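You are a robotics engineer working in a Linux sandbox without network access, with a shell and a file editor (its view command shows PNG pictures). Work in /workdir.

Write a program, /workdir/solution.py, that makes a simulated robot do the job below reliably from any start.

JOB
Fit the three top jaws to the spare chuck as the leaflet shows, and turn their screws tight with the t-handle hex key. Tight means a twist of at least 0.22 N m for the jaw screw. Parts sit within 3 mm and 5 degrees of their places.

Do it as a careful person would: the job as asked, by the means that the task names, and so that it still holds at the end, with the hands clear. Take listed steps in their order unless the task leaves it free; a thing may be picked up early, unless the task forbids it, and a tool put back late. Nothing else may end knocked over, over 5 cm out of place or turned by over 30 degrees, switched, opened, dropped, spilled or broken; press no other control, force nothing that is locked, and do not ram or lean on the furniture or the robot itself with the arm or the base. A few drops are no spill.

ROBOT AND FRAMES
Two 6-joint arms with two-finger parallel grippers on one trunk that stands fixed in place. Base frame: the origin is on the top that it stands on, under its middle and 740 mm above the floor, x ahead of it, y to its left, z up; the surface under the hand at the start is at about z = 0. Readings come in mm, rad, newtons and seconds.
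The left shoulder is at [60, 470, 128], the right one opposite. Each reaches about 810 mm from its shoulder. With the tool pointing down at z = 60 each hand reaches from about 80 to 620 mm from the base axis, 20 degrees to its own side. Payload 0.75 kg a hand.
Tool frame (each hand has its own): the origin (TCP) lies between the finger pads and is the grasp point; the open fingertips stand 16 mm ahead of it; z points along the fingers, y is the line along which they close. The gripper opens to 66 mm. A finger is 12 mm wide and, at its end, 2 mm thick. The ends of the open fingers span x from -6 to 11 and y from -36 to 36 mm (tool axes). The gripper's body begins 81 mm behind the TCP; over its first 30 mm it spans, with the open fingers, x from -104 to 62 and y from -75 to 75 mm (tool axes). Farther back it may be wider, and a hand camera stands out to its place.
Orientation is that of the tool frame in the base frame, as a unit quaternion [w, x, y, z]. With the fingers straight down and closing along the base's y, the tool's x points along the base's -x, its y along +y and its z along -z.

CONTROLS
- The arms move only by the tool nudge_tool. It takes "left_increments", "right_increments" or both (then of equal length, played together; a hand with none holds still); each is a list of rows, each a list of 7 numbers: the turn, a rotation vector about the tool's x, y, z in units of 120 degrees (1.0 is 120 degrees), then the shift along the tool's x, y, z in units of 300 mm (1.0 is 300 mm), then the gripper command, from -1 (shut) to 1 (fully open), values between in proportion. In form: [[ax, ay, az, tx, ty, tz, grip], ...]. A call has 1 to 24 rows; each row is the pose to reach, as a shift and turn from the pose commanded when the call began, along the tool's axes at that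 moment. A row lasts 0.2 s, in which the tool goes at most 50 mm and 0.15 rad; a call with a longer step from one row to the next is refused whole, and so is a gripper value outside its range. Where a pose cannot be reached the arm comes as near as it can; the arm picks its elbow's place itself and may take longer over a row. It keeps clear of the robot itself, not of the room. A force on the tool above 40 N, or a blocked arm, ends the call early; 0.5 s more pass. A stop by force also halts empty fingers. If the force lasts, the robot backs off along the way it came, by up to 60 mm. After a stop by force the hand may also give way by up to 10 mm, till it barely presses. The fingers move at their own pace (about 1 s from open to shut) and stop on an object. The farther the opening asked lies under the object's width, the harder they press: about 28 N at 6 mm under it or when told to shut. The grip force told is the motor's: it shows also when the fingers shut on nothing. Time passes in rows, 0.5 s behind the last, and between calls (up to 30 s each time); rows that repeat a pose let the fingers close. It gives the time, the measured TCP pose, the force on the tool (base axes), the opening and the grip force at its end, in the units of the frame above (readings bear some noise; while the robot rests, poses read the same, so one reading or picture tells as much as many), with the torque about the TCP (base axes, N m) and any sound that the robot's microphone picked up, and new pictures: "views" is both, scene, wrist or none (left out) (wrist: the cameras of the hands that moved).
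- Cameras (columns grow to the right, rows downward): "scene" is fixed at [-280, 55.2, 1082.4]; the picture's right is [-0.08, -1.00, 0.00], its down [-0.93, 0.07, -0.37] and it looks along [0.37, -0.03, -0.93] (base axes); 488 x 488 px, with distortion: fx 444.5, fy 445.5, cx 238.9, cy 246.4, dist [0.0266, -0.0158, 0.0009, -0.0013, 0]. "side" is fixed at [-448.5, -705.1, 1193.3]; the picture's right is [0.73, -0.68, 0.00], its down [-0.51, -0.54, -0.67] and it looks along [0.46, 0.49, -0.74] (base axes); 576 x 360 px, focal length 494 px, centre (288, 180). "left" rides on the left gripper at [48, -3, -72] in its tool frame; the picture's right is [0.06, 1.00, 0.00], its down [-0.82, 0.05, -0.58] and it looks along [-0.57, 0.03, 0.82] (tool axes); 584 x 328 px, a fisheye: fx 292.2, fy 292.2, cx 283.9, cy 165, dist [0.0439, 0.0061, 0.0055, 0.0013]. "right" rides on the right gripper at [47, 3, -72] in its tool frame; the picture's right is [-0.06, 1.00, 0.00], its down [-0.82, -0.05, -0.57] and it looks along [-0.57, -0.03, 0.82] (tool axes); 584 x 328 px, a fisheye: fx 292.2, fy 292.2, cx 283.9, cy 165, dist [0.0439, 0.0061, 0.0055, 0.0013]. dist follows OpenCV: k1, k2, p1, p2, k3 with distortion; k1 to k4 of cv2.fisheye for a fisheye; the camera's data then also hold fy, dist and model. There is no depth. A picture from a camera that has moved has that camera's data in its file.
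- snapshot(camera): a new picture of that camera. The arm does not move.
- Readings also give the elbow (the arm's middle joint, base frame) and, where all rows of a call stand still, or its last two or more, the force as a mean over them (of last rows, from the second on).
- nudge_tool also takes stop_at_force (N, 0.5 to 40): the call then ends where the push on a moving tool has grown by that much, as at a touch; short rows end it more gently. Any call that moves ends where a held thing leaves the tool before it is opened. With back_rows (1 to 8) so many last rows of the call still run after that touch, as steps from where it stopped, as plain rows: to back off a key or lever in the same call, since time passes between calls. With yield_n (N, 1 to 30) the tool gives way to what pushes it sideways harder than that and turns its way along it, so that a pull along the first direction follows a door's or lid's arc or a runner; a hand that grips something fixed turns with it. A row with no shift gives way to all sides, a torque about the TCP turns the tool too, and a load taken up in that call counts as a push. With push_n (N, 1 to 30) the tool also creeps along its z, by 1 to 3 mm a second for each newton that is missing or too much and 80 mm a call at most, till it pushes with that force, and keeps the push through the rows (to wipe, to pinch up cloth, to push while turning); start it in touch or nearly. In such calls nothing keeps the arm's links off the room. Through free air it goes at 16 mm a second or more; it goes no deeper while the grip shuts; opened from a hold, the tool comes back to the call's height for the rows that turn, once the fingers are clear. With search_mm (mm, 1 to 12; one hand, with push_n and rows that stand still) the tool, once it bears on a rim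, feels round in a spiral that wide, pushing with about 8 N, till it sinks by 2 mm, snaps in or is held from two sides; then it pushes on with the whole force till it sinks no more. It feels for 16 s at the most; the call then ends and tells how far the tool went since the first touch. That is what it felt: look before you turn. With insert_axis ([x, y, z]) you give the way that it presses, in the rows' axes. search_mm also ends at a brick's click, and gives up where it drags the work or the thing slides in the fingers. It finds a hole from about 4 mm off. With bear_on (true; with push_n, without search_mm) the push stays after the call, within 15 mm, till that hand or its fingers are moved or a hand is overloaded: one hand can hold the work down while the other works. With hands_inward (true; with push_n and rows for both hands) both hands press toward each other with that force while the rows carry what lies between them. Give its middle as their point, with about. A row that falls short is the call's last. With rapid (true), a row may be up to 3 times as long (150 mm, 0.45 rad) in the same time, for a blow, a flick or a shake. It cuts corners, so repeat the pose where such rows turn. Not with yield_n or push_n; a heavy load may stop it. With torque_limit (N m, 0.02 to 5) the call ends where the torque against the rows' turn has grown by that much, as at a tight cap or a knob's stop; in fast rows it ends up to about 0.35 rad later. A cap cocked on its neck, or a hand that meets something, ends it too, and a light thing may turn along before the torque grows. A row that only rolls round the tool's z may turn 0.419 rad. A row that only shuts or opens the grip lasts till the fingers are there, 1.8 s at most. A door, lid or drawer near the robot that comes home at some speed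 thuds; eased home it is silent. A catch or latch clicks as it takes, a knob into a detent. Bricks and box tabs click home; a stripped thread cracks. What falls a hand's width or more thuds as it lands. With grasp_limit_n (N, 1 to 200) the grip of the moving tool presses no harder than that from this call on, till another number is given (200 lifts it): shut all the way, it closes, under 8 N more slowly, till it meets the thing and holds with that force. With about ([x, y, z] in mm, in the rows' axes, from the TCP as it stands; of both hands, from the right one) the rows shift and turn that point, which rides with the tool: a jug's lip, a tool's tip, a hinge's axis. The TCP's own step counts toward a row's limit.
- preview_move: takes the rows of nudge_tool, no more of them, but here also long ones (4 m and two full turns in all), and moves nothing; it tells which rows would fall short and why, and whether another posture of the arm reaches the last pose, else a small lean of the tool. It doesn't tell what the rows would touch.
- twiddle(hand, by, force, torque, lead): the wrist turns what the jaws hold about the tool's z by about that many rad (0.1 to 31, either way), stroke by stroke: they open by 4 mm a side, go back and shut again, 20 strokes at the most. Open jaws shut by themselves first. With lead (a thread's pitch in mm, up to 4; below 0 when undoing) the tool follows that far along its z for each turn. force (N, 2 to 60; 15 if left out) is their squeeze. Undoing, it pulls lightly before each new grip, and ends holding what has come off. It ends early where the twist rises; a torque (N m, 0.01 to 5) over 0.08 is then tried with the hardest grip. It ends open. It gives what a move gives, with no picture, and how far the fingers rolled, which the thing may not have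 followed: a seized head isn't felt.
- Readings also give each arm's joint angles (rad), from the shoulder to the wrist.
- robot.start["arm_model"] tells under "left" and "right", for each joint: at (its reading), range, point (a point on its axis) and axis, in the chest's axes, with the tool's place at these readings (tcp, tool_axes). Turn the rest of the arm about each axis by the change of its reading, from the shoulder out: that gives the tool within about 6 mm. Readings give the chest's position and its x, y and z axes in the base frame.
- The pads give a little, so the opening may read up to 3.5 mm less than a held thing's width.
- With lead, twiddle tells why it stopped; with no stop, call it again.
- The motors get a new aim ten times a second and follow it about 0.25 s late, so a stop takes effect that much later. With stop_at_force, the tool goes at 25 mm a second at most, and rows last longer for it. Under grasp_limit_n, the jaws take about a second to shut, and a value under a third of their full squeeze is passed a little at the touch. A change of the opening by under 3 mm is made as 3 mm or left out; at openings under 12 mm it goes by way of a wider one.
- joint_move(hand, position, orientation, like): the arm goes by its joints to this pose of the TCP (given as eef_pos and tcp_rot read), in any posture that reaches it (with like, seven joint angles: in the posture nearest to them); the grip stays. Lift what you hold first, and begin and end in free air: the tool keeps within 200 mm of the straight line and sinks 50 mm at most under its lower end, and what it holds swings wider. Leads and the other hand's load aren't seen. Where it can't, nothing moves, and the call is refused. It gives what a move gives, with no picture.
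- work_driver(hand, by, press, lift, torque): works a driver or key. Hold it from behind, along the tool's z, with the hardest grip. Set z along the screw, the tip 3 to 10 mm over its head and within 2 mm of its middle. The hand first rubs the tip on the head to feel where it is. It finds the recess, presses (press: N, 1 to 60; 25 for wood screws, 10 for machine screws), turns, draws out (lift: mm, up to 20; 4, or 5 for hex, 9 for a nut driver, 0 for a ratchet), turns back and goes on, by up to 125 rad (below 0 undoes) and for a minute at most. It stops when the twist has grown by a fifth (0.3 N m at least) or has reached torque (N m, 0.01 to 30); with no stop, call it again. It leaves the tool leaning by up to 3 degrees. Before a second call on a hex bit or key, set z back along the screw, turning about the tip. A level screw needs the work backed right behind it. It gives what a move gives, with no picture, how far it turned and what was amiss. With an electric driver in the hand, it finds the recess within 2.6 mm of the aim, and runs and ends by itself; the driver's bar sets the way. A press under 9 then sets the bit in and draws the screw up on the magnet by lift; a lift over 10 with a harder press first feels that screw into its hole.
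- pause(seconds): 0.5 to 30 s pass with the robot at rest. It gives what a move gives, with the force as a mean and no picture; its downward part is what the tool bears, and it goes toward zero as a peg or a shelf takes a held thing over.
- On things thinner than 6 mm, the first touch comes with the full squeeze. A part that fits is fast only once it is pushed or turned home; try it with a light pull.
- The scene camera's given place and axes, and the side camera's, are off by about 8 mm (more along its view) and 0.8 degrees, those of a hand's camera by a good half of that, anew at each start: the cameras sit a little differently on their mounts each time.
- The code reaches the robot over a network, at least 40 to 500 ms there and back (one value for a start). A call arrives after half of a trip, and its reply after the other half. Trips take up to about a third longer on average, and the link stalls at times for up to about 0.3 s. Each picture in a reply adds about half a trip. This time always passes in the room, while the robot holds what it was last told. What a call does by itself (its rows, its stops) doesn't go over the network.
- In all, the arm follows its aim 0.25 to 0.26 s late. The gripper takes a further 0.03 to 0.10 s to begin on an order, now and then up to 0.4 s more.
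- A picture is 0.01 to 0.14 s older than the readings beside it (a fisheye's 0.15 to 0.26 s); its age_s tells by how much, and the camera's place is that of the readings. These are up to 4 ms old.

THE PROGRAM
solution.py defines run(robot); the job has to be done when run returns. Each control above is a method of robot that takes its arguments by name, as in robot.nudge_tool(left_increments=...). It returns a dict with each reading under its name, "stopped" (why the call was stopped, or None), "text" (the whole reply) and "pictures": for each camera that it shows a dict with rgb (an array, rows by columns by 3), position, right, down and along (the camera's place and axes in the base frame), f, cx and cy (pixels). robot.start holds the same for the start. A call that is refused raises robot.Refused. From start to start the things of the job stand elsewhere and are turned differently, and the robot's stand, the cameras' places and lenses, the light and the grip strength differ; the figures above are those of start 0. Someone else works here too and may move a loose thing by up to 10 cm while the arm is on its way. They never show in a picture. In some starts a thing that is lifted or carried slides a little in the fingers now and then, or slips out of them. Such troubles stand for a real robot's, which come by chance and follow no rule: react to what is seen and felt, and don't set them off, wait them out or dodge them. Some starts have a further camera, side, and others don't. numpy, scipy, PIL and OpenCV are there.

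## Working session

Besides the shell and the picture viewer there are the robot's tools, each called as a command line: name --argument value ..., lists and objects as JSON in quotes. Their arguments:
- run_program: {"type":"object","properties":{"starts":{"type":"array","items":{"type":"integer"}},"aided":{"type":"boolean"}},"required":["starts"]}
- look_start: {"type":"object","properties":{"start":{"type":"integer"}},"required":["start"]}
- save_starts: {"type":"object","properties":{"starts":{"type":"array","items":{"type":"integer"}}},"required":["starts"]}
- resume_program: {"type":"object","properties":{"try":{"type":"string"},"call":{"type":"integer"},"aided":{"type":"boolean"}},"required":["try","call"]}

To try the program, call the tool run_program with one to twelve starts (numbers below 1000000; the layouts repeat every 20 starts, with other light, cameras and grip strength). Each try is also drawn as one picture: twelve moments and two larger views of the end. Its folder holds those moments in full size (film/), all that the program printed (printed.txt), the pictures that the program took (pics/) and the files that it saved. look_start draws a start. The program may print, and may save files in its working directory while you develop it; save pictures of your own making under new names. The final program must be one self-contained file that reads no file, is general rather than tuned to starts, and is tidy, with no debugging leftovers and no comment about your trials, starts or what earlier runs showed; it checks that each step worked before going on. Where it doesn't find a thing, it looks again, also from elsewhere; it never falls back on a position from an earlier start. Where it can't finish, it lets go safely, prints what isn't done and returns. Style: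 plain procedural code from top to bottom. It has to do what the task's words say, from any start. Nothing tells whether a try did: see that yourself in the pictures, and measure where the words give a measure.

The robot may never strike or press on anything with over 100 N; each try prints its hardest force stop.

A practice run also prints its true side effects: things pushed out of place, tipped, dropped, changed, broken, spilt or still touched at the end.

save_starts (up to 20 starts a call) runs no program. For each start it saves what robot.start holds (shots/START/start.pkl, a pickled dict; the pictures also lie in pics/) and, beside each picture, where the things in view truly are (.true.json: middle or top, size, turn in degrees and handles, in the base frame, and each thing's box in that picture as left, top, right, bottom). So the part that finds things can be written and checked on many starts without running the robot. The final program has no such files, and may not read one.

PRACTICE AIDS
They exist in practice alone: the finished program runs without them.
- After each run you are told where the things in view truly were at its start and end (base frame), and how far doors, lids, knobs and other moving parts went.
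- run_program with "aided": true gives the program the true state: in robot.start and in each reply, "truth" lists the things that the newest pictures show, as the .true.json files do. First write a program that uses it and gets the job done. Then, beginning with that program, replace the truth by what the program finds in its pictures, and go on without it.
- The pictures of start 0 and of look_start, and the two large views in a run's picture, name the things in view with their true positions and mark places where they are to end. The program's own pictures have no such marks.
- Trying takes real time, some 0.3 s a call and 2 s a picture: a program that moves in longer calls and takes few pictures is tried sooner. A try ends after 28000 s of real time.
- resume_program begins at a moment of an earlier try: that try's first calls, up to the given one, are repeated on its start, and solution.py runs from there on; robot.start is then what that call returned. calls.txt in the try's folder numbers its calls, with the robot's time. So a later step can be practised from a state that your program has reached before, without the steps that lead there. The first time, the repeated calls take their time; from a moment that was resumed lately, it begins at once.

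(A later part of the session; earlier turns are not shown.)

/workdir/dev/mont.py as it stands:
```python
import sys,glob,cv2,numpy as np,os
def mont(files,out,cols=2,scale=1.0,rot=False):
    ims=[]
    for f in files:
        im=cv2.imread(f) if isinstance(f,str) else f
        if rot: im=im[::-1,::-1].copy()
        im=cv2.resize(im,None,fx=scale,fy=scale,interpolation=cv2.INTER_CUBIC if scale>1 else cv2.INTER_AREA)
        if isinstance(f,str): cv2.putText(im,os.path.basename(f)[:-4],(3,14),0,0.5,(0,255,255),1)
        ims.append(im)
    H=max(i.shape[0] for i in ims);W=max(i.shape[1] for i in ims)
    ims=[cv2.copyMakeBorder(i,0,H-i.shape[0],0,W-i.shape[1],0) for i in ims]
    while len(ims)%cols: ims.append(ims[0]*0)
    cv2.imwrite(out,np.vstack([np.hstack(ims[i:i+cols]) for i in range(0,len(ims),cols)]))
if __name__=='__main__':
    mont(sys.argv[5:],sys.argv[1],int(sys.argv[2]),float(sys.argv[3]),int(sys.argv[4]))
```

```bash
cd /workdir && cat src/5_survey.py src/6_handling.py
```

```text
# ------------------------------------------------------------------ finding things

REST = {"left": shift(200, 300, 230) @ turn("z", 120) @ down(), "right": shift(200, -330, 230) @ turn("z", -120) @ down()}
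ON_TABLE = (0.6, 0.6, 180, 40, 40, 3)


def hover(x, y, z, heading, tilt=0):
    return shift(x, y, z) @ turn("z", heading) @ down(tilt)


def clear_leaflet(robot):
    """Takes both hands up and back from where they start, then to their own sides."""
    for hand, side in (("right", -1), ("left", 1)):
        T = pose(hand)
        glide(robot, hand, shift(-20, 30 * side, max(0, 290 - T[2, 3])) @ T, step=20)
        glide(robot, hand, shift(min(0, 220 - pose(hand)[0, 3]), 40 * side, 0) @ pose(hand), step=30)
        swing(robot, hand, REST[hand])
        renew_aim(robot, hand)


def calibrate_mount(robot, hand):
    """Finds how the camera sits on the hand from the outline of the fingers."""
    for attempt in range(4):
        views = []
        for opening in (26, 66):
            set_fingers(robot, hand, opening)
            views.append(look(robot, hand))
        view = views[-1]
        axes = Rotation.from_matrix(np.column_stack([view["right"], view["down"], view["along"]])).as_matrix()
        told = inv(frame(axes, view["position"])) @ forward(hand, view["q"])
        outlines = [shape([], [finger_shape(v["width"])["edges"]]) for v in views]
        T = slide(view, outlines[-1], [told @ shift(z=z) for z in range(-12, 13, 3)], 32)[0]
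        shares = []
        for k in (1, 0, 1, 0):
            T, share, _ = fit(views[k], outlines[k], T, told, (0.3, 0.3, 0.3, 6, 6, 6))
            shares.append(share)
        if min(shares[2:]) > 0.8:
            ARMS[hand]["mount"] = inv(T)
            return
        swing(robot, hand, REST[hand] @ shift(-15 * attempt, 0, 20) @ turn("z", 25 * (attempt + 1)))
    raise Failed(f"the {hand} camera does not show its fingers")


def search_chuck(view):
    for centre in find_rings(view, CHUCK_HEIGHT - 8, 81, 3, cell=4):
        T, share, H = locate(view, CHUCK, shift(*centre[:2], CHUCK_HEIGHT), (5, 5, 180, 50, 50, 15), 20,
                             [turn("z", a) @ shift(z=z) for a in range(-60, 60, 5) for z in (-8, 8)])
        T, share, H = locate(view, CHUCK, T, (5, 5, 10, 20, 20, 15))
        if share > 0.6:
            return T, H
    return None


def calibrate_arms(robot):
    """Looks at the chuck from several sides with each hand. Gives its pose and sets the joints' offsets."""
    sightings = []
    for hand, side in (("left", 1), ("right", -1)):
        for x, y in ((170, 40), (170, 140), (220, 40), (120, 100), (170, -20)):
            swing(robot, hand, hover(x, y * side, 225, 180 - 25 * side, -5))
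            view = look(robot, hand)
            found = search_chuck(view)
            if found:
                break
        else:
            raise Failed("the chuck was not found")
        chuck = found[0]
        sightings.append((hand, view["q"], inv(view["tool"]) @ chuck, found[1]))
        for heading, tilt, back in ((90, 0, 0), (90, 30, -30), (10, 10, 0)):
            T = shift(*chuck[:2, 3], 175) @ turn("z", heading * side) @ shift(-back) @ down(tilt)
            while not reachable(hand, T):
                T = shift(y=10 * side) @ T
            swing(robot, hand, T)
            view = look(robot, hand)
            T, share, H = locate(view, CHUCK, chuck, (3, 3, 5, 20, 20, 15), 40,
                                 [turn("z", a) @ shift(z=z) for a in (-3, 0, 3) for z in (-6, 0, 6)])
            if share > 0.6:
                sightings.append((hand, view["q"], inv(view["tool"]) @ T, H))
        swing(robot, hand, shift(z=50) @ pose(hand))
        swing(robot, hand, REST[hand])

    def unpack(x):
        return shift(x[0], x[1], CHUCK_HEIGHT) @ turn("z", x[2]), {"left": x[3:9], "right": x[9:]}

    def misfit(x):
        chuck, offsets = unpack(x)
        out = [x[3:] / np.tile([1.0, 0.7, 0.8, 2.0, 2.0, 1.5], 2)]
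        for hand, q, seen, H in sightings:
            T = forward(hand, q + offsets[hand]) @ seen
            T = T @ turn("z", 120 * np.round((x[2] - yaw_of(T)) / 120))
            noise = np.linalg.inv(H) + np.diag([0.003] * 3 + [0.6] * 3) ** 2
            out.append(np.linalg.solve(np.linalg.cholesky(noise), log(inv(T) @ chuck)))
        return np.concatenate(out)

    chuck, offsets = unpack(least_squares(misfit, np.r_[chuck[:2, 3], yaw_of(chuck), np.zeros(12)], loss="soft_l1").x)
    for hand, offset in offsets.items():
        ARMS[hand]["offset"] = offset
    return chuck


def find_leaflet(picture):
    """The leaflet's pose in the scene picture: where its front is much whiter than what lies round it."""
    white = cv2.GaussianBlur(picture["rgb"].min(2).astype(np.float32), (0, 0), 1.5)
    camera = inv(frame(np.column_stack([picture["right"], picture["down"], picture["along"]]), picture["position"]))
    places = np.array([(x, y, 0) for x in range(300, 580, 4) for y in range(-220, 221, 5)])
    found = []
    for yaw in range(-30, 31, 2):
        shades = []
        for out in (-8, 8):
            corners = [(-96.5 + 0.364 * z, side * (210 + out), z)
                       for side, z in ((-1, 250), (-1, -out), (1, -out), (1, 250))]
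            border = np.vstack([line(a, b, 16)[:, :3] for a, b in zip(corners, corners[1:])])
            P = apply(camera, places[:, None] + apply(turn("z", yaw), border))
            shades.append(sample(white, P[..., :2] / P[..., 2:] * picture["f"] + [picture["cx"], picture["cy"]]))
        score = np.clip(shades[0] - shades[1], -40, 40).mean(1)
        found.append((score.max(), shift(*places[score.argmax()]) @ turn("z", yaw)))
    return max(found, key=lambda item: item[0])


def is_brass(view, T):
    rgb = colours(view, T, [(x, y, z) for x in (-12, -8, 8, 12) for y in (-3, 3) for z in (3, 10, 17)])
    return np.percentile(rgb[:, 2] / rgb[:, 1], 35) < 0.82 and np.median(rgb[:, 1]) > 35


def search_parts(view, kind, chuck):
    """The nuts or jaws that stand on the table in this view, found by their holes. The clearest come first."""
    model, hole, radius, turns = {"nut": (NUT, (0, 0, 18.3), 4.7, 180), "jaw": (JAW, (15.1, 0, 27.8), 9.2, 360)}[kind]
    found = []
    for centre in find_rings(view, hole[2], radius, 12):
        if np.abs(centre[:2] - chuck[:2, 3]).max() < 90 or np.linalg.norm(centre - view["camera"][:3, 3]) > 330:
            continue
        T, share, _ = locate(view, model, shift(*centre[:2]), ON_TABLE, 3,
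                             [turn("z", a) @ shift(-hole[0]) for a in range(0, turns, 10)])
        shown = in_sight(view, apply(inv(view["camera"]) @ T, model["edges"][:, :3])).mean()
        if share > 0.62 and shown > 0.6 and (kind == "jaw" or is_brass(view, T)):
            found.append((share, level(T)))
    parts = []
    for _, T in sorted(found, key=lambda item: -item[0]):
        if all(apart(T, other) > 18 for other in parts):
            parts.append(T)
    return parts


def search_screws(view, chuck):
    """The screws that stand in the rack, found by their heads."""
    screws = []
    for centre in find_rings(view, 36, 8, 8):
        if np.abs(centre[:2] - chuck[:2, 3]).max() < 90 or np.linalg.norm(centre - view["camera"][:3, 3]) > 300:
            continue
        T, share, _ = locate(view, SCREW_HEAD, shift(*centre - [0, 0, 30]), ON_TABLE, 12)
        if share > 0.68 and all(apart(T, other) > 14 for other in screws):
            screws.append(level(T))
    return screws


def search_key(view):
    """The key that stands in its holder, found by its red handle: a list of one pose or none."""
    rgb = view["smooth"]
    red = (rgb[..., 0] > 1.9 * rgb[..., 1:].max(2)) & (rgb[..., 0] > 45)
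    count, labels, stats, _ = cv2.connectedComponentsWithStats(red.astype(np.uint8))
    for label in 1 + np.argsort(-stats[1:, cv2.CC_STAT_AREA])[:3]:
        pixels = np.argwhere(labels == label)[:, ::-1]
        eye, sight = view["camera"][:3, 3], rays(view, pixels) @ view["camera"][:3, :3].T
        if len(pixels) < 150 or sight[:, 2].max() > -0.3:
            continue
        points = eye + sight * (100 - eye[2]) / sight[:, 2:]
        along = np.linalg.eigh(np.cov(points.T))[1][:, -1]
        guess = shift(*points.mean(0)[:2], 6) @ turn("z", np.degrees(np.arctan2(along[1], along[0])))
        T, share, _ = locate(view, KEY, guess, (0.6, 0.6, 10, 20, 20, 3), 40, [turn("z", a) for a in (-6, 0, 6)])
        if share > 0.55:
            return [level(T)]
    return []


def note_parts(view, world):
    """Brings the lists of loose things up to date with what this view shows."""
    if view["hand"] == "left":
        found = {kind: search_parts(view, kind, world["chuck"]) for kind in ("nut", "jaw")}
    else:
        found = {"screw": search_screws(view, world["chuck"]), "key": world["key"] or search_key(view)}
    for kind, seen in found.items():
        world[kind] = seen + [T for T in world[kind] if all(apart(T, other) > 18 for other in seen)]


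def survey(robot, world, hand, wanted):
    """Looks over the hand's side of the table till as many things of each kind are known as wanted."""
    y0 = world["chuck"][1, 3]
    if hand == "left":
        places = [(150, 280, 10), (170, 240, 170), (150, 330, 90), (90, 210, 110), (220, 350, 80), (150, 180, 10),
                  (220, 170, 80), (160, 370, 170), (220, 440, 80), (170, 380, 10), (170, 140, 170), (80, 290, 110),
                  (110, 120, 60), (170, y0 + 40, 120), (170, y0 - 40, 120)]
    else:
        places = [(x, y0 + y, heading) for x, y, heading in (
            (60, -240, 190), (150, -240, 190), (110, -270, 270), (150, -330, 190), (150, -170, 200), (220, -250, 270))]
    for x, y, heading in places:
        if all(len(world[kind]) >= count for kind, count in wanted.items()):
            break
        ARMS[hand]["opening"] = 66
        if travel(robot, world, hand, hover(x, y, 155 if hand == "left" else 175, heading, -5)):
            note_parts(look(robot, hand), world)


# ------------------------------------------------------------------ moving among things

# The model of each kind of thing, the fingers' opening on it and the opening with which they come to it.
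KINDS = {"nut": (NUT, 11.5, 29), "jaw": (JAW, 29.8, 48), "screw": (SCREW, 15.6, 32), "key": (KEY, 10, 48)}
POST = [drum(56, 0, 45), drum(32, 0, 120)]


def hand_points(opening):
    """Points all over the hand, in the tool's frame."""
    h = opening / 2
    points = [(x, side * y, 13.8 - 53.8 * s) for s in np.linspace(0, 1, 12) for side in (1, -1)
              for x in (8.3 + 10.7 * s, 3.4 - 4.5 * s, -1.5 - 19.8 * s) for y in (h + 4 * s, h + 2 + 23.2 * s)]
    for bounds in (((-29, 29), (-h - 27, h + 27), (-66, -38)), ((-25, 25), (-76, 76), (-105, -66)),
                   ((20, 62), (-12, 12), (-90, -62)), ((-104, -25), (-24, 24), (-145, -85)),
                   ((-35, 35), (-35, 35), (-235, -105))):
        grid = np.meshgrid(*[np.linspace(a, b, int((b - a) / 16) + 2) for a, b in bounds])
        points += list(np.stack(grid, -1).reshape(-1, 3))
    return np.array(points)


def leaflet_solid(world):
    """The leaflet, made larger by what its place may be off."""
    return hull([(x, y, z) for y in (-230, 230) for x, z in ((-118, 0), (118, 0), (-20, 275), (20, 275))]) @ inv(world["leaflet"])


def furniture(world):
    chuck = inv(shift(*world["chuck"][:2, 3]))
    return POST + [leaflet_solid(world), drum(84, 0, CHUCK_HEIGHT + 3) @ chuck, box(-96, 96, -96, 96, 0, 12) @ chuck]


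def parts_around(world, but=None):
    things = [(model, T) for kind, (model, _, _) in KINDS.items() for T in world[kind] if T is not but]
    things += [(JAW, slot["pose"] @ JAW_SEAT) for slot in world["slots"] if slot["jaw"]]
    return [solid @ inv(T) for model, T in things for solid in model["solids"]]


def room(poses, opening, solids):
    """How far the hand keeps from the solids in these poses."""
    points = hand_points(opening)
    return gap(np.vstack([apply(T, points) for T in poses]), solids)


def between(hand, A, B, count):
    a, b = joints(hand, A), joints(hand, B)
    return [forward(hand, a + (b - a) * (k + 1) / count) for k in range(count)]


def allowed(robot, hand, poses):
    """Whether the arm can pass through these poses, clear of the robot itself."""
    aims = [forward(hand, joints(hand, T) - ARMS[hand]["offset"]) for T in poses]
    try:
        return "every row is in reach" in robot.preview_move(**{hand + "_increments": rows(hand, aims)})["text"]
    except robot.Refused:
        return False


def route(robot, world, hand, T, then=()):
    """Waypoints up, over and down to T that keep clear of things, or None. then: poses that are to follow."""
    arm = ARMS[hand]
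    height = max([210 if arm["held"] is KEY else 175] + [key[2, 3] + 130 for key in world["key"] if key[2, 3] > 50])
    up, over = (within_reach(hand, shift(z=max(0, height - X[2, 3])) @ X) for X in (pose(hand), T))
    if not all(reachable(hand, X) for X in (over, T, *then)):
        return None
    hub = np.r_[0.8 * REST[hand][:2, 3], height + 20]
    for middle in ([], [frame(up[:3, :3], hub), frame(over[:3, :3], hub)]):
        stops = [up, *middle, over]
        path = [X for A, B in zip(stops, stops[1:]) for X in between(hand, A, B, 5)]
        least = min(10, room([up, over], 66, furniture(world)) - 2)
        if (all(reachable(hand, X) for X in middle) and room(path, 66, furniture(world)) > max(least, -5)
                and allowed(robot, hand, [up, *path, T, *then])):
            return stops + [T]
    return None


def travel(robot, world, hand, T):
    stops = route(robot, world, hand, T)
    if stops is None:
        return False
    if stops[0][2, 3] > pose(hand)[2, 3] + 3:
        glide(robot, hand, stops[0], step=15)
    if not ARMS[hand]["sure"]:
        renew_aim(robot, hand)
    for X in stops[1:-1]:
        swing(robot, hand, X)
    glide(robot, hand, T, step=12)
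    return True


def rest(robot, world, hand):
    if apart(pose(hand), REST[hand]) > 30 and not travel(robot, world, hand, REST[hand]):
        raise Failed(f"the {hand} hand finds no way clear of the work")


# ------------------------------------------------------------------ taking hold of things

def choose_grip(robot, world, hand, kind, grips):
    """The loose part and the grip that leave the hand most room for their cost.

    grips: (cost, a turn that leaves the part looking the same, the tool's pose on the part so turned).
    """
    options = []
    for T in world[kind]:
        solids = furniture(world) + parts_around(world, but=T)
        for cost, flip, grip in grips:
            line_in = [T @ flip @ grip @ shift(z=-d) for d in (55, 25, 0)]
            space = room(line_in, KINDS[kind][2], solids)
            if space > 1:
                options.append((min(space, 12) + 0.01 * min(space, 50) - cost, T, flip, grip, line_in))
    for _, T, flip, grip, line_in in sorted(options, key=lambda item: -item[0]):
        if route(robot, world, hand, line_in[0], line_in[1:]):
            return T, flip, grip
    return None


def load(hand):
    """Where the held thing is."""
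    return pose(hand) @ ARMS[hand]["load"]


def see_load(view, spread=(0.7, 15, 0.7, 5, 0.5, 5)):
    """Measures how the held thing lies in the fingers, and adds it to what blocks the view.

    Gives the share of its edges that were found.
    """
    arm = ARMS[view["hand"]]
    pads = np.array([3.4, 0, 10])
    swung = [inv(arm["load"]) @ shift(*pads) @ turn("y", a) @ shift(*-pads) @ arm["load"] @ shift(z=z)
             for a in range(-30, 31, 6) for z in (-3, 0, 3)]
    T, share, _ = locate(view, arm["held"], view["tool"] @ arm["load"], spread)
    if share < 0.7:
        T, share, _ = max((T, share, None), locate(view, arm["held"], view["tool"] @ arm["load"], spread, 20, swung),
                          key=lambda item: item[1])
    if share > 0.5:
        arm["load"] = inv(view["tool"]) @ T
    view["blocked"] = behind(view, [(arm["held"], view["tool"] @ arm["load"])])["blocked"]
    return share


def grasp(robot, hand, kind, T):
    """Shuts the fingers on the thing whose pose is T. Gives whether they stop at its width."""
    model, width, _ = KINDS[kind]
    ARMS[hand]["load"] = inv(pose(hand)) @ T
    if -3.7 < set_fingers(robot, hand, 0) - width < 1.5:
        ARMS[hand]["held"] = model
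    return ARMS[hand]["held"] is not None


def pick(robot, world, hand, kind, grips):
    """Takes a loose nut, jaw or screw and lifts it. Gives the pose that it had, or None."""
    choice = choose_grip(robot, world, hand, kind, grips)
    if choice is None:
        return None
    listed, flip, grip = choice
    model, _, opening = KINDS[kind]
    part = listed @ flip
    ARMS[hand]["opening"] = opening
    travel(robot, world, hand, part @ grip @ shift(z=-55))
    world[kind] = [T for T in world[kind] if T is not listed]
    for distance in (20, 0):
        T, share, _ = locate(look(robot, hand), SCREW_HEAD if kind == "screw" else model, part, ON_TABLE,
                             40 if distance else 12, [turn("z", a) for a in ((0,) if kind == "screw" else (-8, 0, 8))])
        if share < 0.55 or apart(T, part) > 12:
            break
        part = level(T)
        glide(robot, hand, part @ grip @ shift(z=-distance), step=6)
    else:
        settle(robot, hand, part @ grip, tries=4)
        if grasp(robot, hand, kind, part):
            glide(robot, hand, shift(z=25 if kind == "screw" else 12) @ pose(hand), step=4)
            if see_load(look(robot, hand)) > 0.5:
                return part
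            glide(robot, hand, part @ grip, step=4, free=False)
        set_fingers(robot, hand, opening)
    glide(robot, hand, part @ grip @ shift(z=-80))
    note_parts(look(robot, hand), world)
    return None


def lower_into(robot, hand, place, above, needed, overtravel=3):
    """Lowers the held thing onto its place from so high above. Where it is held up, it tries again close by.

    Gives whether it got down to the needed height.
    """
    arm = ARMS[hand]
    for x, y in [(0, 0), (0, 0), *ring(0.9, 0, 4)[:, :2], *ring(1.8, 0, 7)[:, :2]]:
        settle(robot, hand, place @ shift(x, y, above) @ inv(arm["load"]), 0.8, arm["load"][:3, 3], 4)
        before = inv(place) @ load(hand)
        glide(robot, hand, place @ shift(x, y, -overtravel) @ inv(arm["load"]), step=1.5, free=False)
        dp("lower", P(before), P(inv(place) @ load(hand)))
        if (inv(place) @ load(hand))[2, 3] < needed:
            return True
        glide(robot, hand, place @ shift(x, y, above + 3) @ inv(arm["load"]), step=2)
        see_load(look(robot, hand))
    return False
```

```bash
cd /workdir && cat src/7_fitting.py src/8_screws.py; cat dev/hook.py dev/r4.py
```

```text
# ------------------------------------------------------------------ nuts and jaws

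def on_chuck(world, slot):
    """What has been fitted so far, as (model, pose) pairs, when this slot is seen at this pose."""
    out = []
    for other in world["slots"]:
        T = slot @ turn("z", 120 * np.round((yaw_of(other["pose"]) - yaw_of(slot)) / 120))
        out += [(model, T @ seat) for name, model, seat in (("nut", NUT, NUT_SEAT), ("jaw", JAW, JAW_SEAT))
                if other[name]]
    return out


def see_slot(view, world, slot):
    """The slot's pose as this view has it, which is what counts for a hand in this posture."""
    T, share, _ = locate(behind(view, on_chuck(world, slot)), CHUCK, slot, (0.6, 0.6, 1.5, 4, 4, 2.5), 12)
    return T if share > 0.55 else slot


def nut_at(slot, depth, side=0, height=0, cant=0):
    """A nut whose lower left front corner lies so deep in the slot. Canted (0 to 1), that corner leads."""
    corner = shift(15, 8.3, 0)
    return (slot @ NUT_SEAT @ shift(depth - 29.1, side, height) @ corner @ turn("z", -7 * cant) @ turn("y", -10 * cant)
            @ inv(corner))


def nut_corner(slot, T):
    """Depth, side and height of that corner for a nut whose pose is T."""
    return apply(inv(nut_at(slot, 0)) @ T, (15, 8.3, 0)) - (15, 8.3, 0)


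def nut_grips(robot, world, slot):
    """Grips by the back of the neck, from either end, with which the hand can get to the slot.

    Those that leave little room to the robot's post cost more.
    """
    grips = []
    for cost, tilt, x in ((0, 33, -4), (0.5, 38, -4), (1, 27, -4), (2, 43, -3), (3, 40, -1), (4, 20, -4), (7, 10, -4)):
        grip = shift(x, 0, 10.7) @ down(tilt) @ shift(-8.3, 0, -13.8)
        for extra, depth in ((0, -12), (5, -6)):
            poses = [nut_at(slot, *place) @ grip for place in ((25, 0, 32, 1), (depth, 0, 20, 1), (depth, 0, -2, 1), (16,))]
            if room(poses, 24, [leaflet_solid(world)]) > 0 and route(robot, world, "left", poses[0], poses[1:]):
                grips += [(cost + extra, turn("z", flip), grip) for flip in (0, 180)]
                break
    return grips


def start_nut(robot, world, slot):
    """Slides the held nut into the slot as far as the fingers allow. Gives the slot's pose, or None.

    The leading corner goes into the open middle of the slot's mouth and is then drawn to its floor and wall.
    """
    hand, arm = "left", ARMS["left"]

    def tool(*place):
        return nut_at(slot, *place) @ inv(arm["load"])

    def corner():
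        return nut_corner(slot, load(hand))

    def see():
        view = look(robot, hand)
        return see_slot(view, world, slot) if see_load(view) > 0.5 else None

    if not travel(robot, world, hand, tool(25, 0, 32, 1)):
        return None
    for attempt in range(8):
        slot = see()
        if slot is None:
            return None
        dp("corner", corner(), P(inv(arm["load"])), P(slot))
        if attempt == 0:
            glide(robot, hand, tool(-5.5, -2.5, 22, 1))
        glide(robot, hand, tool(-5.5, -2.5, 4.5, 1), step=5)
        if attempt == 0:
            continue
        settle(robot, hand, tool(-3, -2.5, 4.5, 1), 1.8, apply(arm["load"], (15, 8.3, 0)))
        dp("  settled", corner())
        glide(robot, hand, tool(3.5, -2.5, 4.5, 1), step=1.5, free=False)
        dp("  touch", corner())
        glide(robot, hand, tool(5, 6, -6, 1), step=1.5, free=False)
        dp("  drawn", corner())
        if np.abs(corner()[1:]).max() < 2.3:
            glide(robot, hand, tool(9, 3, -3, 0.6), step=1.5, free=False)
            dp("  in", corner())
            glide(robot, hand, tool(17, 0, 0, 0), step=1.5, free=False)
            dp("  home", corner())
            if corner()[0] > 8.5 and np.abs(corner()[1:]).max() < 2.5:
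                return slot
        glide(robot, hand, shift(*slot[:3, 0] * (corner()[0] + 5.5)) @ pose(hand), step=2)
    return None


def see_nut(view, slot):
    """How deep the nut lies in the slot, or None if it does not show there."""
    guess = nut_at(slot, 20)
    T, share, _ = locate(behind(view, [(CHUCK, slot)]), NUT, guess, (1.5, 3, 2, 20, 0.6, 0.5), 3,
                         [shift(x) for x in range(-12, 11, 2)])
    top = colours(view, T, [(x, y, 18.3) for x in (-12, -8, 8, 12) for y in (-3, 3)])
    dp("see_nut", round(share, 2), nut_corner(slot, T), np.median(top, 0))
    return nut_corner(slot, T)[0] if share > 0.45 and np.median(top[:, 1]) > 50 else None


def push_nut_home(robot, world, slot):
    """Lets go of the nut and pushes it to the slot's end with the shut fingers."""
    hand, arm = "left", ARMS["left"]
    depth = nut_corner(slot, load(hand))[0]
    tilt = 180 - lean_of(inv(arm["load"])) - 8
    pusher = shift(-15 - 7.3 * np.tan(np.radians(tilt + 11.3)), 0, 11) @ down(tilt) @ shift(-8.3, 0, -13.8)
    set_fingers(robot, hand, 25)
    glide(robot, hand, nut_at(slot, depth - 4, 0, 2) @ pusher, step=3)
    settle(robot, hand, nut_at(slot, depth - 4) @ pusher, 1.7, tries=3)
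    set_fingers(robot, hand, 0)
    for beyond in (6, 9, 12):
        glide(robot, hand, nut_at(slot, 29.1 + beyond) @ pusher, step=2, free=False)
        dp("pushed", nut_corner(slot, pose(hand) @ inv(pusher)))
        glide(robot, hand, nut_at(slot, 24) @ pusher, step=3)
        view = look(robot, hand)
        slot = see_slot(view, world, slot)
        depth = see_nut(view, slot)
        if depth is None or depth > 28.4:
            break
    glide(robot, hand, shift(z=40) @ pose(hand))
    return depth is not None and depth > 28.4


def fit_nut(robot, world, slot):
    grips = nut_grips(robot, world, slot["pose"])
    for _ in range(6):
        survey(robot, world, "left", {kind: sum(not s[kind] for s in world["slots"]) for kind in ("nut", "jaw")})
        if pick(robot, world, "left", "nut", grips) is not None:
            seen = start_nut(robot, world, slot["pose"])
            if seen is not None and push_nut_home(robot, world, seen):
                slot["nut"] = True
                return
            raise Failed("nut")
    raise Failed("a T-nut could not be slid into its slot")


def jaw_grips(robot, world, slot):
    """Grips across the jaw, over its weight, with which the hand can get to its seat."""
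    grips = []
    ways = (180, 10), (180, 20), (180, 0), (0, 10), (0, 0), (180, 28), (180, -10), (0, 20), (0, -10)
    for rank, (heading, tilt) in enumerate(ways):
        grip = shift(-2, 0, 21) @ turn("z", heading) @ down(tilt) @ shift(-2, 0, -2)
        poses = [slot @ shift(z=z) @ JAW_SEAT @ grip for z in (50, -2)]
        if room(poses, 44, [leaflet_solid(world)] + parts_around(world)) > 3 and route(robot, world, "left", poses[0], poses[1:]):
            grips.append((0.7 * rank, np.eye(4), grip))
    return grips


def set_jaw(robot, world, slot):
    """Sets the held jaw on its master jaw. Gives whether it sits there."""
    hand, arm = "left", ARMS["left"]
    if not travel(robot, world, hand, slot @ shift(z=48) @ JAW_SEAT @ inv(arm["load"])):
        return False
    for height in (14, 7, None):
        view = look(robot, hand)
        if see_load(view) < 0.5:
            return False
        slot = see_slot(view, world, slot)
        dp("jaw at", P(inv(slot @ JAW_SEAT) @ load(hand)), P(slot), P(inv(arm["load"])))
        if height:
            glide(robot, hand, slot @ shift(z=height) @ JAW_SEAT @ inv(arm["load"]))
    if not lower_into(robot, hand, slot @ JAW_SEAT, 5.5, 1.3):
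        return False
    view = look(robot, hand)
    see_load(view)
    slot = see_slot(view, world, slot)
    dp("jaw pressed", P(inv(slot @ JAW_SEAT) @ load(hand)))
    set_fingers(robot, hand, 44)
    glide(robot, hand, shift(z=30) @ pose(hand))
    view = look(robot, hand)
    slot = see_slot(behind(view, [(JAW, slot @ JAW_SEAT)]), world, slot)
    T, share, _ = locate(view, JAW, slot @ JAW_SEAT, (4, 4, 4, 3, 3, 3), 10)
    dp("jaw sits", round(share, 2), P(inv(slot @ JAW_SEAT) @ T))
    return True


def fit_jaw(robot, world, slot):
    grips = jaw_grips(robot, world, slot["pose"])
    for _ in range(6):
        survey(robot, world, "left", {"jaw": sum(not s["jaw"] for s in world["slots"])})
        if pick(robot, world, "left", "jaw", grips) is not None:
            if set_jaw(robot, world, slot["pose"]):
                slot["jaw"] = True
                return
            raise Failed("jaw")
    raise Failed("a top jaw could not be set on its master jaw")


# ------------------------------------------------------------------ screws

def see_jawed(view, slot):
    T, share, _ = locate(view, JAWED_CHUCK, slot, (0.6, 0.6, 1.5, 4, 4, 2.5), 12)
    dp("jawed", round(share, 2), P(T))
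    return T if share > 0.5 else slot


def hole_of(slot):
    """The upright axis of a slot's screw, from the level of the master jaw's top."""
    return shift(*(slot @ HOLE)[:3, 3])


def screw_heading(robot, world, slot, grip):
    """The heading of a screw with which the right hand, in this grip, best gets it to its hole. Or None."""
    hand, solids, options = "right", furniture(world) + parts_around(world), []
    for heading in range(0, 360, 15):
        poses = [hole_of(slot) @ turn("z", heading) @ shift(z=z) @ grip for z in (45, 10)]
        if all(reachable(hand, T) for T in poses) and room(poses, 26, solids) > 1:
            options.append((max(0, 60 - bend(hand, poses[0])) + 0.05 * abs(joints(hand, poses[0])[5]), heading, poses))
    for cost, heading, poses in sorted(options, key=lambda item: item[0])[:5]:
        if route(robot, world, hand, poses[0], poses[1:]):
            return heading, cost
    return None


def screw_grips(robot, world, slot):
    """Grips by the head, from all sides, with which the hand can bring a screw to its hole."""
    grips = []
    for tilt in range(-40, 41, 10):
        grip = shift(z=23.5 + 0.07 * abs(tilt)) @ down(tilt) @ shift(-3.4, 0, -13.8)
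        found = screw_heading(robot, world, slot, grip)
        if found:
            grips += [(0.2 * (abs(tilt - 5) + found[1]) + 0.01 * abs(a - 210), turn("z", a), grip) for a in range(30, 390, 30)]
    return grips


def set_screw(robot, world, slot):
    """Stands the held screw in the jaw's hole. Gives whether it is seen there."""
    hand, arm = "right", ARMS["right"]
    heading, _ = screw_heading(robot, world, slot, inv(arm["load"])) or (None, None)
    dp("heading", heading)
    if heading is None:
        return False

    def at(height):
        return hole_of(slot) @ turn("z", heading) @ shift(z=height)

    if not travel(robot, world, hand, at(45) @ inv(arm["load"])):
        return False
    for height in (31, 23):
        view = look(robot, hand)
        if see_load(view) < 0.5:
            return False
        slot = see_jawed(view, slot)
        dp("screw", P(inv(arm["load"])), P(inv(at(0)) @ load(hand)))
        settle(robot, hand, at(height) @ inv(arm["load"]), 1.0, arm["load"][:3, 3], 3)
    if not lower_into(robot, hand, at(7), 15, 4):
        return False
    set_fingers(robot, hand, 26)
    glide(robot, hand, shift(z=25) @ pose(hand))
    view = look(robot, hand)
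    slot = see_jawed(view, slot)
    T, share, _ = locate(behind(view, [(JAWED_CHUCK, slot)]), SCREW_HEAD, at(2), (2, 2, 0.5, 1, 1, 10), 3,
                         [shift(z=z) for z in range(-6, 16, 3)])
    dp("stands", round(share, 2), P(inv(at(0)) @ T))
    return True


def fit_screw(robot, world, slot):
    grips = screw_grips(robot, world, slot["pose"])
    for _ in range(6):
        survey(robot, world, "right", {"screw": sum(not s["screw"] for s in world["slots"]), "key": 1})
        world["screw"] = [shift(*T[:3, 3]) for T in world["screw"]]
        if pick(robot, world, "right", "screw", grips) is not None:
            if set_screw(robot, world, slot["pose"]):
                slot["screw"] = True
                return
            raise Failed("screw")
    raise Failed("a screw could not be stood in its jaw")


# ================= DEV HOOKS
import pickle, time, os, traceback
np.set_printoptions(precision=1, suppress=True, linewidth=200)
DEV = {"n": 0, "log": [], "views": [], "time": 0, "truth": None, "out": open("dev.txt", "w")}
def dp(*a):
    print(f"[{DEV['n']} {DEV['time']:.0f}s]", *a, file=DEV["out"], flush=True)
def P(T):
    return f"({T[0,3]:.1f},{T[1,3]:.1f},{T[2,3]:.1f} yaw {yaw_of(T):.1f} lean {lean_of(T):.1f})"
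class Spy:
    def __init__(self, robot):
        self.r = robot; self.start = robot.start; self.Refused = robot.Refused
        DEV["truth"] = robot.start.get("truth")
    def __getattr__(self, name):
        f = getattr(self.r, name)
        def call(**k):
            r = f(**k)
            DEV["n"] += 1
            DEV["time"] = r.get("time", DEV["time"])
            if r.get("truth"): DEV["truth"] = r["truth"]
            DEV["log"].append((DEV["n"], name, k, {a: b for a, b in r.items() if a != "pictures"}))
            if r.get("stopped"): dp("  STOP", name, r["stopped"][:200])
            return r
        return call
_look = look
def look(robot, hand):
    flush_views(3)
    v = _look(robot, hand); v["n"] = DEV["n"]; v["fits"] = []; v["truth"] = DEV["truth"]; DEV["views"].append(v); return v
VIEWS = open("views.pkl", "wb")
def flush_views(keep):
    while len(DEV["views"]) > keep:
        v = {k: x for k, x in DEV["views"].pop(0).items() if k not in ("smooth", "maps")}
        pickle.dump(v, VIEWS); VIEWS.flush()
_locate = locate
def locate(view, model, *a, **k):
    r = _locate(view, model, *a, **k)
    if "fits" in view and r[1] > 0.3:
        view["fits"].append((visible_edges(view, model, inv(view["camera"]) @ r[0])[1], r[1], r[0]))
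    return r
def checkpoint(name, state):
    pickle.dump((DEV["n"], ARMS, state), open(f"ck_{name}.pkl", "wb")); dp("checkpoint", name)
def restore(robot, path):
    n, arms, state = pickle.load(open(path, "rb"))
    DEV["n"] = n; ARMS.update(arms); note(robot.start)
    for a in ARMS.values():
        if a.get("held"): a["held"] = min((k[0] for k in KINDS.values()), key=lambda m: abs(len(points_of(m)) - len(points_of(a["held"]))))
    return state
def finish():
    pickle.dump(DEV["log"], open("log.pkl", "wb"))
    flush_views(0)
def run(robot):
    t = time.process_time()
    try:
        main(Spy(robot))
    except Exception:
        print(traceback.format_exc()[-130:]); dp(traceback.format_exc())
    finally:
        finish(); print("calls", DEV["n"], "time", round(DEV["time"]), "cpu", round(time.process_time() - t))
def trace(name, show=lambda r: r):
    f = globals()[name]
    def g(*a, **k):
        r = f(*a, **k)
        try: dp(name, show(r))
        except Exception as e: dp(name, "?", e)
        return r
    globals()[name] = g
trace("pick", lambda r: r is not None and [(P(r), a["width"], P(inv(a["load"]))) for a in ARMS.values() if a["held"]])
trace("choose_grip", lambda r: r and (P(r[0] @ r[1]), round(180 - lean_of(r[2])), round(yaw_of(r[2]))))
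trace("nut_grips", lambda r: [(c, round(180 - lean_of(g))) for c, f, g in r[::2]])
trace("jaw_grips", lambda r: [(round(yaw_of(g)), round(180 - lean_of(g))) for c, f, g in r])
trace("screw_grips", lambda r: [(round(c), round(np.degrees(np.arcsin(-g[0, 2])))) for c, f, g in r[6::12]])
def flow(robot, world):
    for name, step in (("nut", fit_nut), ("jaw", fit_jaw), ("screw", fit_screw)):
        if name == "screw": rest(robot, world, "left")
        for k, slot in enumerate(world["slots"]):
            if not slot[name]:
                step(robot, world, slot); checkpoint(f"{name}{k}", world)
    tighten_all(robot, world)
    print("ALL DONE")
def main(robot):
    start_arms(robot)
    world = {"leaflet": find_leaflet(robot.start["pictures"]["scene"])[1], "nut": [], "jaw": [], "screw": [], "key": []}
    clear_leaflet(robot)
    for h in ARMS:
        calibrate_mount(robot, h)
    world["chuck"] = chuck = calibrate_arms(robot)
    dp("chuck", P(chuck), ARMS["left"]["offset"], ARMS["right"]["offset"])
    poses = [chuck @ turn("z", a) for a in (0, 120, 240)]
    world["slots"] = [{"pose": T, "nut": False, "jaw": False, "screw": False, "tight": False} for T in sorted(poses, key=lambda T: T[0, 0] + 0.3 * T[1, 0])]
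    checkpoint("cal", world)
    flow(robot, world)
```

```bash
cd /workdir && cat src/9_key.py; ls runs | tail -30; cat dev/off.py dev/show.py dev/r7.py; df -h . | tail -1
```

```text
# ------------------------------------------------------------------ the key
# It is held deep, with the fingertips on its shaft and its handle wedged between the fingers. The handle then
# fills the picture of the hand's own camera, so the free hand watches the tip.

KEY_GRIP = shift(z=53) @ down()
OTHER = {"left": "right", "right": "left"}
STROKE_START, STROKE = -160, 307


def take_key(robot, world, hand):
    """Takes the standing key from above and draws it out. Gives the pose that it had."""
    key, arm = world["key"][0], ARMS[hand]
    flip = min((turn("z", 0), turn("z", 180)), key=lambda F: abs(joints(hand, key @ F @ KEY_GRIP)[5]))
    for _ in range(3):
        arm["opening"] = KINDS["key"][2]
        if not travel(robot, world, hand, within_reach(hand, level(key) @ flip @ shift(22, 0, 79) @ KEY_GRIP)):
            break
        for x, z in ((18, 62), (0, 24)):
            T, share, _ = locate(look(robot, hand), KEY, key, (2, 2, 8, 1.2, 1.2, 1.5), 25,
                                 [turn("z", a) for a in (-8, -4, 0, 4, 8)])
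            dp("key", round(share, 2), P(T))
            if share < 0.5:
                break
            key = T
            glide(robot, hand, within_reach(hand, key @ flip @ shift(x, 0, z) @ KEY_GRIP), step=6)
        else:
            glide(robot, hand, key @ flip @ KEY_GRIP, step=4)
            settle(robot, hand, key @ flip @ KEY_GRIP, 0.8)
            if grasp(robot, hand, "key", key):
                dp("key held", arm["width"], P(inv(arm["load"])))
                world["key"] = []
                lifted = key @ shift(z=48 if key[2, 3] < 50 else 18)
                glide(robot, hand, within_reach(hand, lifted @ inv(arm["load"])), step=3)
                return key
            dp("key not held", arm["width"])
            set_fingers(robot, hand, KINDS["key"][2])
    raise Failed(f"the {hand} hand could not take the key")


def key_at(hand, slot, height, wrist):
    """The tool's pose with the key's tip so high over a screw's axis and the last joint at this angle."""
    arm, tip = ARMS[hand], hole_of(slot) @ shift(z=height)
    heading = 0
    for _ in range(2):
        heading += joints(hand, tip @ turn("z", heading) @ inv(arm["load"]))[5] - wrist
    return tip @ turn("z", heading) @ inv(arm["load"])


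def key_room(hand, slot):
    """How well the hand reaches a screw with the key: the bend left in its elbow."""
    return bend(hand, hole_of(slot["pose"]) @ shift(z=38) @ KEY_GRIP)


def bring_key(robot, world, hand, slot):
    """Takes the key over a screw and the free hand beside it. Gives an arc of poses from which that hand can watch."""
    watcher = OTHER[hand]
    rest(robot, world, watcher)
    if not travel(robot, world, hand, within_reach(hand, key_at(hand, slot, 42, STROKE_START + 180))):
        raise Failed("the key could not be brought to a screw")
    ARMS[watcher]["opening"] = 66
    for first, last in ((60, 120), (45, 105), (75, 135), (70, 110), (35, 85), (90, 140), (60, 90)):
        arc = [hole_of(slot) @ turn("z", heading) @ shift(215, 0, 165) @ down(42) @ shift(-47, 0, 72)
               for heading in np.linspace(first, last, 11) * (1 if watcher == "left" else -1)]
        if room(arc, 66, furniture(world)) > 5 and route(robot, world, watcher, arc[0], arc[2::2]):
            travel(robot, world, watcher, arc[0])
            dp("arc", first, last)
            return arc
    raise Failed("the free hand cannot get a view of the key")


def see_tip(robot, hand, slot):
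    """Two directions across the free hand's line of sight, and how far along each the key's tip lies from where it
    is taken to be, as seen from the screw. None if it does not show."""
    view = behind(look(robot, OTHER[hand]), [(finger_shape(ARMS[hand]["width"]), pose(hand))])
    seen, share, _ = locate(behind(view, [(KEY, load(hand))]), JAWED_CHUCK, slot, (1, 1, 2, 6, 6, 4), 20)
    if share > 0.5:
        guess = hole_of(seen) @ inv(hole_of(slot)) @ load(hand)
        T, share, _ = locate(behind(view, [(JAWED_CHUCK, seen)]), KEY, guess, (2, 2, 2, 5, 5, 5), 20)
    dp("   tip", round(share, 2), P(seen))
    if share > 0.5:
        sight = T[:3, 3] - view["camera"][:3, 3]
        sideways = np.cross(sight, [0, 0, 1])
        across = unit(np.array([sideways, np.cross(sideways, sight)]))
        dp("      miss", across.T @ across @ (T[:3, 3] - guess[:3, 3]))
        return across, across @ (T[:3, 3] - guess[:3, 3])
    return None


def sight_key(robot, hand, slot, arc):
    """Turns the key back to the start of a stroke, and sees it on the way from both ends of the arc.

    Corrects its place in the hand. Gives the slot's pose as it counts for that hand, or None.
    """
    arm, watcher = ARMS[hand], OTHER[hand]
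    terms, misses, trust = [0.15 * np.eye(6)], [np.zeros(6)], np.diag([1, 0.35])
    for degrees in (180, 90, 0, None):
        if degrees is None:
            follow(robot, watcher, [joints(watcher, T) for T in arc])
            arc.reverse()
        else:
            roll(robot, hand, STROKE_START + degrees - arm["q"][5])
        found = see_tip(robot, hand, slot)
        if found is None:
            return None
        terms.append(trust @ found[0] @ np.hstack([pose(hand)[:3, :3], -np.eye(3)]))
        misses.append(trust @ found[1])
    x = np.linalg.lstsq(np.vstack(terms), np.concatenate(misses), rcond=None)[0]
    arm["load"] = shift(*x[:3]) @ arm["load"]
    dp("sighted", x, "rest", (np.vstack(terms) @ x - np.concatenate(misses))[6:], "load", arm["load"][:3, 3])
    return shift(*x[3:]) @ slot


def tip_over(hand, slot):
    return (inv(hole_of(slot)) @ load(hand))[:3, 3]


def twist(reply, hand):
    return reply[hand + "_wrist_torque"][2]


def stroke(robot, hand, slot):
    """Turns the key through one stroke under a light push, over the screw's axis. Gives whether the twist rose."""
    for step in (5, 7, 7, 7):
        off = apply(inv(hole_of(slot)), pose(hand)[:3, 3])
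        reply = roll(robot, hand, STROKE / 4, step, (*-0.5 * off[:2], 0), torque_limit=0.2, push_n=2)
        tip = tip_over(hand, slot)
        dp("   ", off[:2], tip, reply[hand + "_contact_force"], twist(reply, hand), ARMS[hand]["width"], round(180 - lean_of(pose(hand)), 1))
        if tip[2] < 15 or np.hypot(*tip[:2]) > 6:
            return False
        if reply["stopped"] or twist(reply, hand) > 0.2:
            return True
    return False


def pull_tight(robot, hand):
    """Turns on in small steps to about twice the twist that is asked, then lets off. Gives the twist that it reached."""
    twists = []
    while len(twists) < 14 and sum(t > 0.46 for t in twists) < 2 and ARMS[hand]["q"][5] < 172:
        twists.append(twist(roll(robot, hand, 2), hand))
    dp("twists", twists, ARMS[hand]["width"])
    for _ in range(12):
        if twist(roll(robot, hand, -1.5), hand) < 0.05:
            break
    return min(sorted(twists)[-2:], default=0)


def in_socket(robot, hand, slot):
    found = see_tip(robot, hand, slot)
    if found is None:
        return False
    tip = tip_over(hand, slot) + found[0].T @ found[1]
    dp("socket", tip)
    return np.hypot(*tip[:2]) < 4.5 and 18 < tip[2] < 27.5


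def draw_key(robot, hand, slot):
    if not ARMS[hand]["sure"]:
        renew_aim(robot, hand)
    glide(robot, hand, shift(z=39 - tip_over(hand, slot)[2]) @ pose(hand), step=3)


def tighten(robot, world, hand, slot):
    """Runs a screw down with the held key and turns it tight. The key stays in its head. Gives the slot's pose."""
    arm, seen = ARMS[hand], slot["pose"]
    arc = bring_key(robot, world, hand, seen)
    for count in range(14):
        found = sight_key(robot, hand, seen, arc)
        if found is None:
            glide(robot, hand, within_reach(hand, key_at(hand, seen, 44 + count % 3 * 4, STROKE_START)))
            continue
        seen = found
        top = 28 if slot["tight"] else max(28, 31.7 - count)
        settle(robot, hand, key_at(hand, seen, top + 3, STROKE_START), 0.8, arm["load"][:3, 3], 4)
        dp("over", P(inv(hole_of(seen)) @ load(hand)))
        glide(robot, hand, key_at(hand, seen, top - 4, STROKE_START), step=2, free=False)
        dp("down", P(inv(hole_of(seen)) @ load(hand)))
        if stroke(robot, hand, seen) and pull_tight(robot, hand) > 0.33 and in_socket(robot, hand, seen):
            slot["tight"] = True
            return seen
        draw_key(robot, hand, seen)
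    raise Failed("a screw did not get tight")


def leave_key(robot, world, hand):
    """Lets go of the key where it stands and takes the hand away."""
    world["key"] = [level(load(hand))]
    set_fingers(robot, hand, 30)
    set_fingers(robot, hand, 56)
    glide(robot, hand, within_reach(hand, shift(z=78) @ pose(hand)), step=5)
    rest(robot, world, hand)


def put_key_back(robot, world, home):
    hand, arm = "right", ARMS["right"]
    nearest = min(world["slots"], key=lambda slot: apart(hole_of(slot["pose"]), pose(hand)))["pose"]
    arc = bring_key(robot, world, hand, nearest)
    for _ in range(2):
        nearest = sight_key(robot, hand, nearest, arc)
    rest(robot, world, "left")
    for place in (level(home), level(home) @ turn("z", 180)):
        if travel(robot, world, hand, place @ shift(z=50) @ inv(arm["load"])):
            if lower_into(robot, hand, place @ shift(z=25), 17, 5, 0):
                glide(robot, hand, place @ shift(z=1) @ inv(arm["load"]), step=3, free=False)
                dp("home", P(inv(place) @ load(hand)))
                leave_key(robot, world, hand)
                return
    raise Failed("the key could not be put back")


def tighten_all(robot, world):
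    """The right hand fetches the key and tightens what it reaches. For the rest it stands the key in a screw's head."""
    near = [slot for slot in world["slots"] if key_room("right", slot) > 40]
    far = [slot for slot in world["slots"] if key_room("right", slot) <= 40]
    both = max(world["slots"], key=lambda slot: min(key_room("left", slot), key_room("right", slot)))
    dp("rooms", [(round(key_room("left", s)), round(key_room("right", s))) for s in world["slots"]])
    home = take_key(robot, world, "right")
    turns = [("right", near)]
    if far:
        turns = [(hand, [slot for slot in slots if slot is not both] + [both]) for hand, slots in (("right", near), ("left", far))]
    for hand, slots in turns:
        if not ARMS[hand]["held"]:
            take_key(robot, world, hand)
        for slot in slots:
            seen = tighten(robot, world, hand, slot)
            checkpoint(f"tight{DEV['n']}", (world, home, seen))
            if far and slot is both:
                rest(robot, world, OTHER[hand])
                leave_key(robot, world, hand)
            else:
                draw_key(robot, hand, seen)
    if far:
        take_key(robot, world, "right")
    put_key_back(robot, world, home)
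025_start6
025_start7
026_start5
027_start3
028_start3
029_start20
029_start22
029_start24
029_start26
029_start27
029_start28
029_start29
029_start30
029_start31
029_start32
029_start33
029_start35
030_start31
031_start40
031_start42
031_start44
031_start46
031_start47
031_start48
031_start49
031_start50
031_start52
031_start53
031_start55
031_start56
import pickle,sys,json,glob,time,numpy as np
exec(''.join(open(f).read() for f in sorted(glob.glob('src/[1-9]*.py'))))
np.set_printoptions(precision=2,suppress=True,linewidth=200)
sys.path.insert(0,'dev')
from mont import mont
from load import load_views
def views(run,a=0,b=99999):
    V=[v for v in load_views(run) if a<=v['n']<=b]
    for v in V: v['smooth']=cv2.GaussianBlur(v['rgb'].astype(np.float32),(0,0),.6)
    return V
def ck(run,name): return pickle.load(open(f'runs/{run}/ck_{name}.pkl','rb'))
def truth(run):
    s=int(run.split('start')[1])%20; out={}
    for f in glob.glob(f'shots/{s}/pics/*.true.json'):
        for t in json.load(open(f))['things']: out[t['name'],tuple(t['centre'])]=t
    return list(out.values())
def P(T): return f"({T[0,3]:.1f},{T[1,3]:.1f},{T[2,3]:.1f} yaw {yaw_of(T):.1f} lean {lean_of(T):.1f})"
def draw(v,items,s=2,g=.7,crop=None):
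    im=cv2.resize((255*(v['rgb'][:,:,::-1]/255.)**g).astype(np.uint8),None,fx=s,fy=s,interpolation=cv2.INTER_CUBIC)
    for k,(m,T) in enumerate(items):
        for p in visible_edges(v,m,inv(v['camera'])@T)[1]: cv2.circle(im,tuple(int(x) for x in np.round(((p+.5)*s-.5)*16)),int(16*max(.7,s*.28)),[(0,255,0),(0,0,255),(255,0,255),(255,255,0)][k%4],-1,cv2.LINE_AA,4)
    if crop is not None:
        u,w=np.array(crop[:2])*s; r=int(crop[2]*s); im=np.pad(im,((r,r),(r,r),(0,0)))[int(w):int(w)+2*r,int(u):int(u)+2*r]
    return np.ascontiguousarray(im)
def rect(v,T,ax,rng,s=6,g=.6):
    u,w=np.meshgrid(np.arange(rng[0],rng[1],1/s),np.arange(rng[3],rng[2],-1/s))
    uv=project(v,apply(inv(v['camera'])@T,np.stack(np.broadcast_arrays(*ax(u,w)),-1)))
    im=cv2.remap(v['rgb'][:,:,::-1].copy(),uv.astype(np.float32),None,cv2.INTER_CUBIC)
    im=(255*(im/255.)**g).astype(np.uint8)
    for x in range(-200,200,5):
        X=int((x-rng[0])*s); Y=int((rng[3]-x)*s); l=12 if x%10==0 else 6
        cv2.line(im,(X,0),(X,l),(255,0,0),1); cv2.line(im,(0,Y),(l,Y),(255,0,0),1)
        if x%10==0: cv2.putText(im,str(x),(X-8,25),0,.4,(255,0,0),1); cv2.putText(im,str(x),(14,Y+4),0,.4,(255,0,0),1)
    return im
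def joint(fn,d,free,items,reaches=(4,3,3,2,2,2,1.5),sig=2.0):
    """items: [view, T in camera frame]"""
    d=dict(d); d0=dict(d)
    for reach in reaches:
        m=fn(d); dm=[]
        for k in free:
            e=dict(d); e[k]+=1e-3; dm.append((fn(e)['edges'][:,:3]-m['edges'][:,:3])/1e-3)
        n=len(free); A=np.eye(n)/sig**2; b=np.array([(d0[k]-d[k])/sig**2 for k in free]); keep=[];res=[]
        for v,T in items:
            i,uv,nr=visible_edges(v,m,T)
            if len(i)<12: keep.append(None); continue
            off,cl=find_steps(v,uv,nr,reach); w=cl*np.where(crowded(uv,nr),.2,1)/(1+(off/(.35*reach))**2)**2
            Q=m['edges'][i,:3]
            J=np.column_stack([((project(v,apply(T@exp(x),Q))-uv)*nr).sum(1)/1e-4 for x in np.eye(6)*1e-4])
            K=np.column_stack([((project(v,apply(T,Q+x[i]*1e-3))-uv)*nr).sum(1)/1e-3 for x in dm])
            Hp=J.T@(w[:,None]*J)+np.diag([100,100,100,.003,.003,.003]); Hpk=J.T@(w[:,None]*K); g=J.T@(w*off)
            Hi=np.linalg.inv(Hp)
            A+=K.T@(w[:,None]*K)-Hpk.T@Hi@Hpk; b+=K.T@(w*off)-Hpk.T@Hi@g
            keep.append((Hi,Hpk,g)); res.append(np.mean(np.minimum(2*cl,1)*(np.abs(off)<.7)))
        x=np.linalg.solve(A,b)
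        for k,val in zip(free,x): d[k]+=val
        for it,kp in zip(items,keep):
            if kp: it[1]=it[1]@exp(kp[0]@(kp[2]-kp[1]@x))
    s=np.sqrt(np.diag(np.linalg.inv(A)))*.4
    print(' '.join(f'{k}={d[k]:.2f}({e:.2f})' for k,e in zip(free,s))); print('shares',np.round(res,2))
    return d
"""python3 dev/show.py run out cols scale [n ...] : views with overlays (rotated upright)"""
import sys,pickle,cv2,numpy as np,glob
sys.path.insert(0,'dev')
from mont import mont
def overlay(v,s=1,g=.75,best=None,marks=True):
    im=cv2.resize((255*(v['rgb'][:,:,::-1]/255.)**g).astype(np.uint8),None,fx=s,fy=s,interpolation=cv2.INTER_CUBIC)
    for k,(uv,sh,T) in enumerate(v['fits'] if marks else []):
        c=(0,255,0) if sh>.6 else (0,0,255)
        for p in uv: cv2.circle(im,tuple(int(x) for x in np.round(((p+.5)*s-.5)*16)),int(16*max(.6,s*.3)),c,-1,cv2.LINE_AA,4)
    cv2.putText(im,f"{v['n']} {v['hand']} "+' '.join(f'{f[1]:.2f}' for f in v['fits'][-6:]),(3,14),0,.5,(0,255,255),1)
    return im
if __name__=='__main__':
    from load import load_views; V=load_views(sys.argv[1])
    ns=sys.argv[5:]; marks='raw' not in ns; ns=[n for n in ns if n!='raw']
    def sel(n):
        return not ns or any((int(a.split('-')[0])<=n<=int(a.split('-')[-1])) for a in ns)
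    mont([overlay(v,float(sys.argv[4]),marks=marks) for v in V if sel(v['n'])],sys.argv[2],int(sys.argv[3]))
def main(robot):
    world = restore(robot, "/workdir/runs/029_start31/ck_cal.pkl")
    flow(robot, world)
/dev/vda        252G  4.7G   77G   6% /
```

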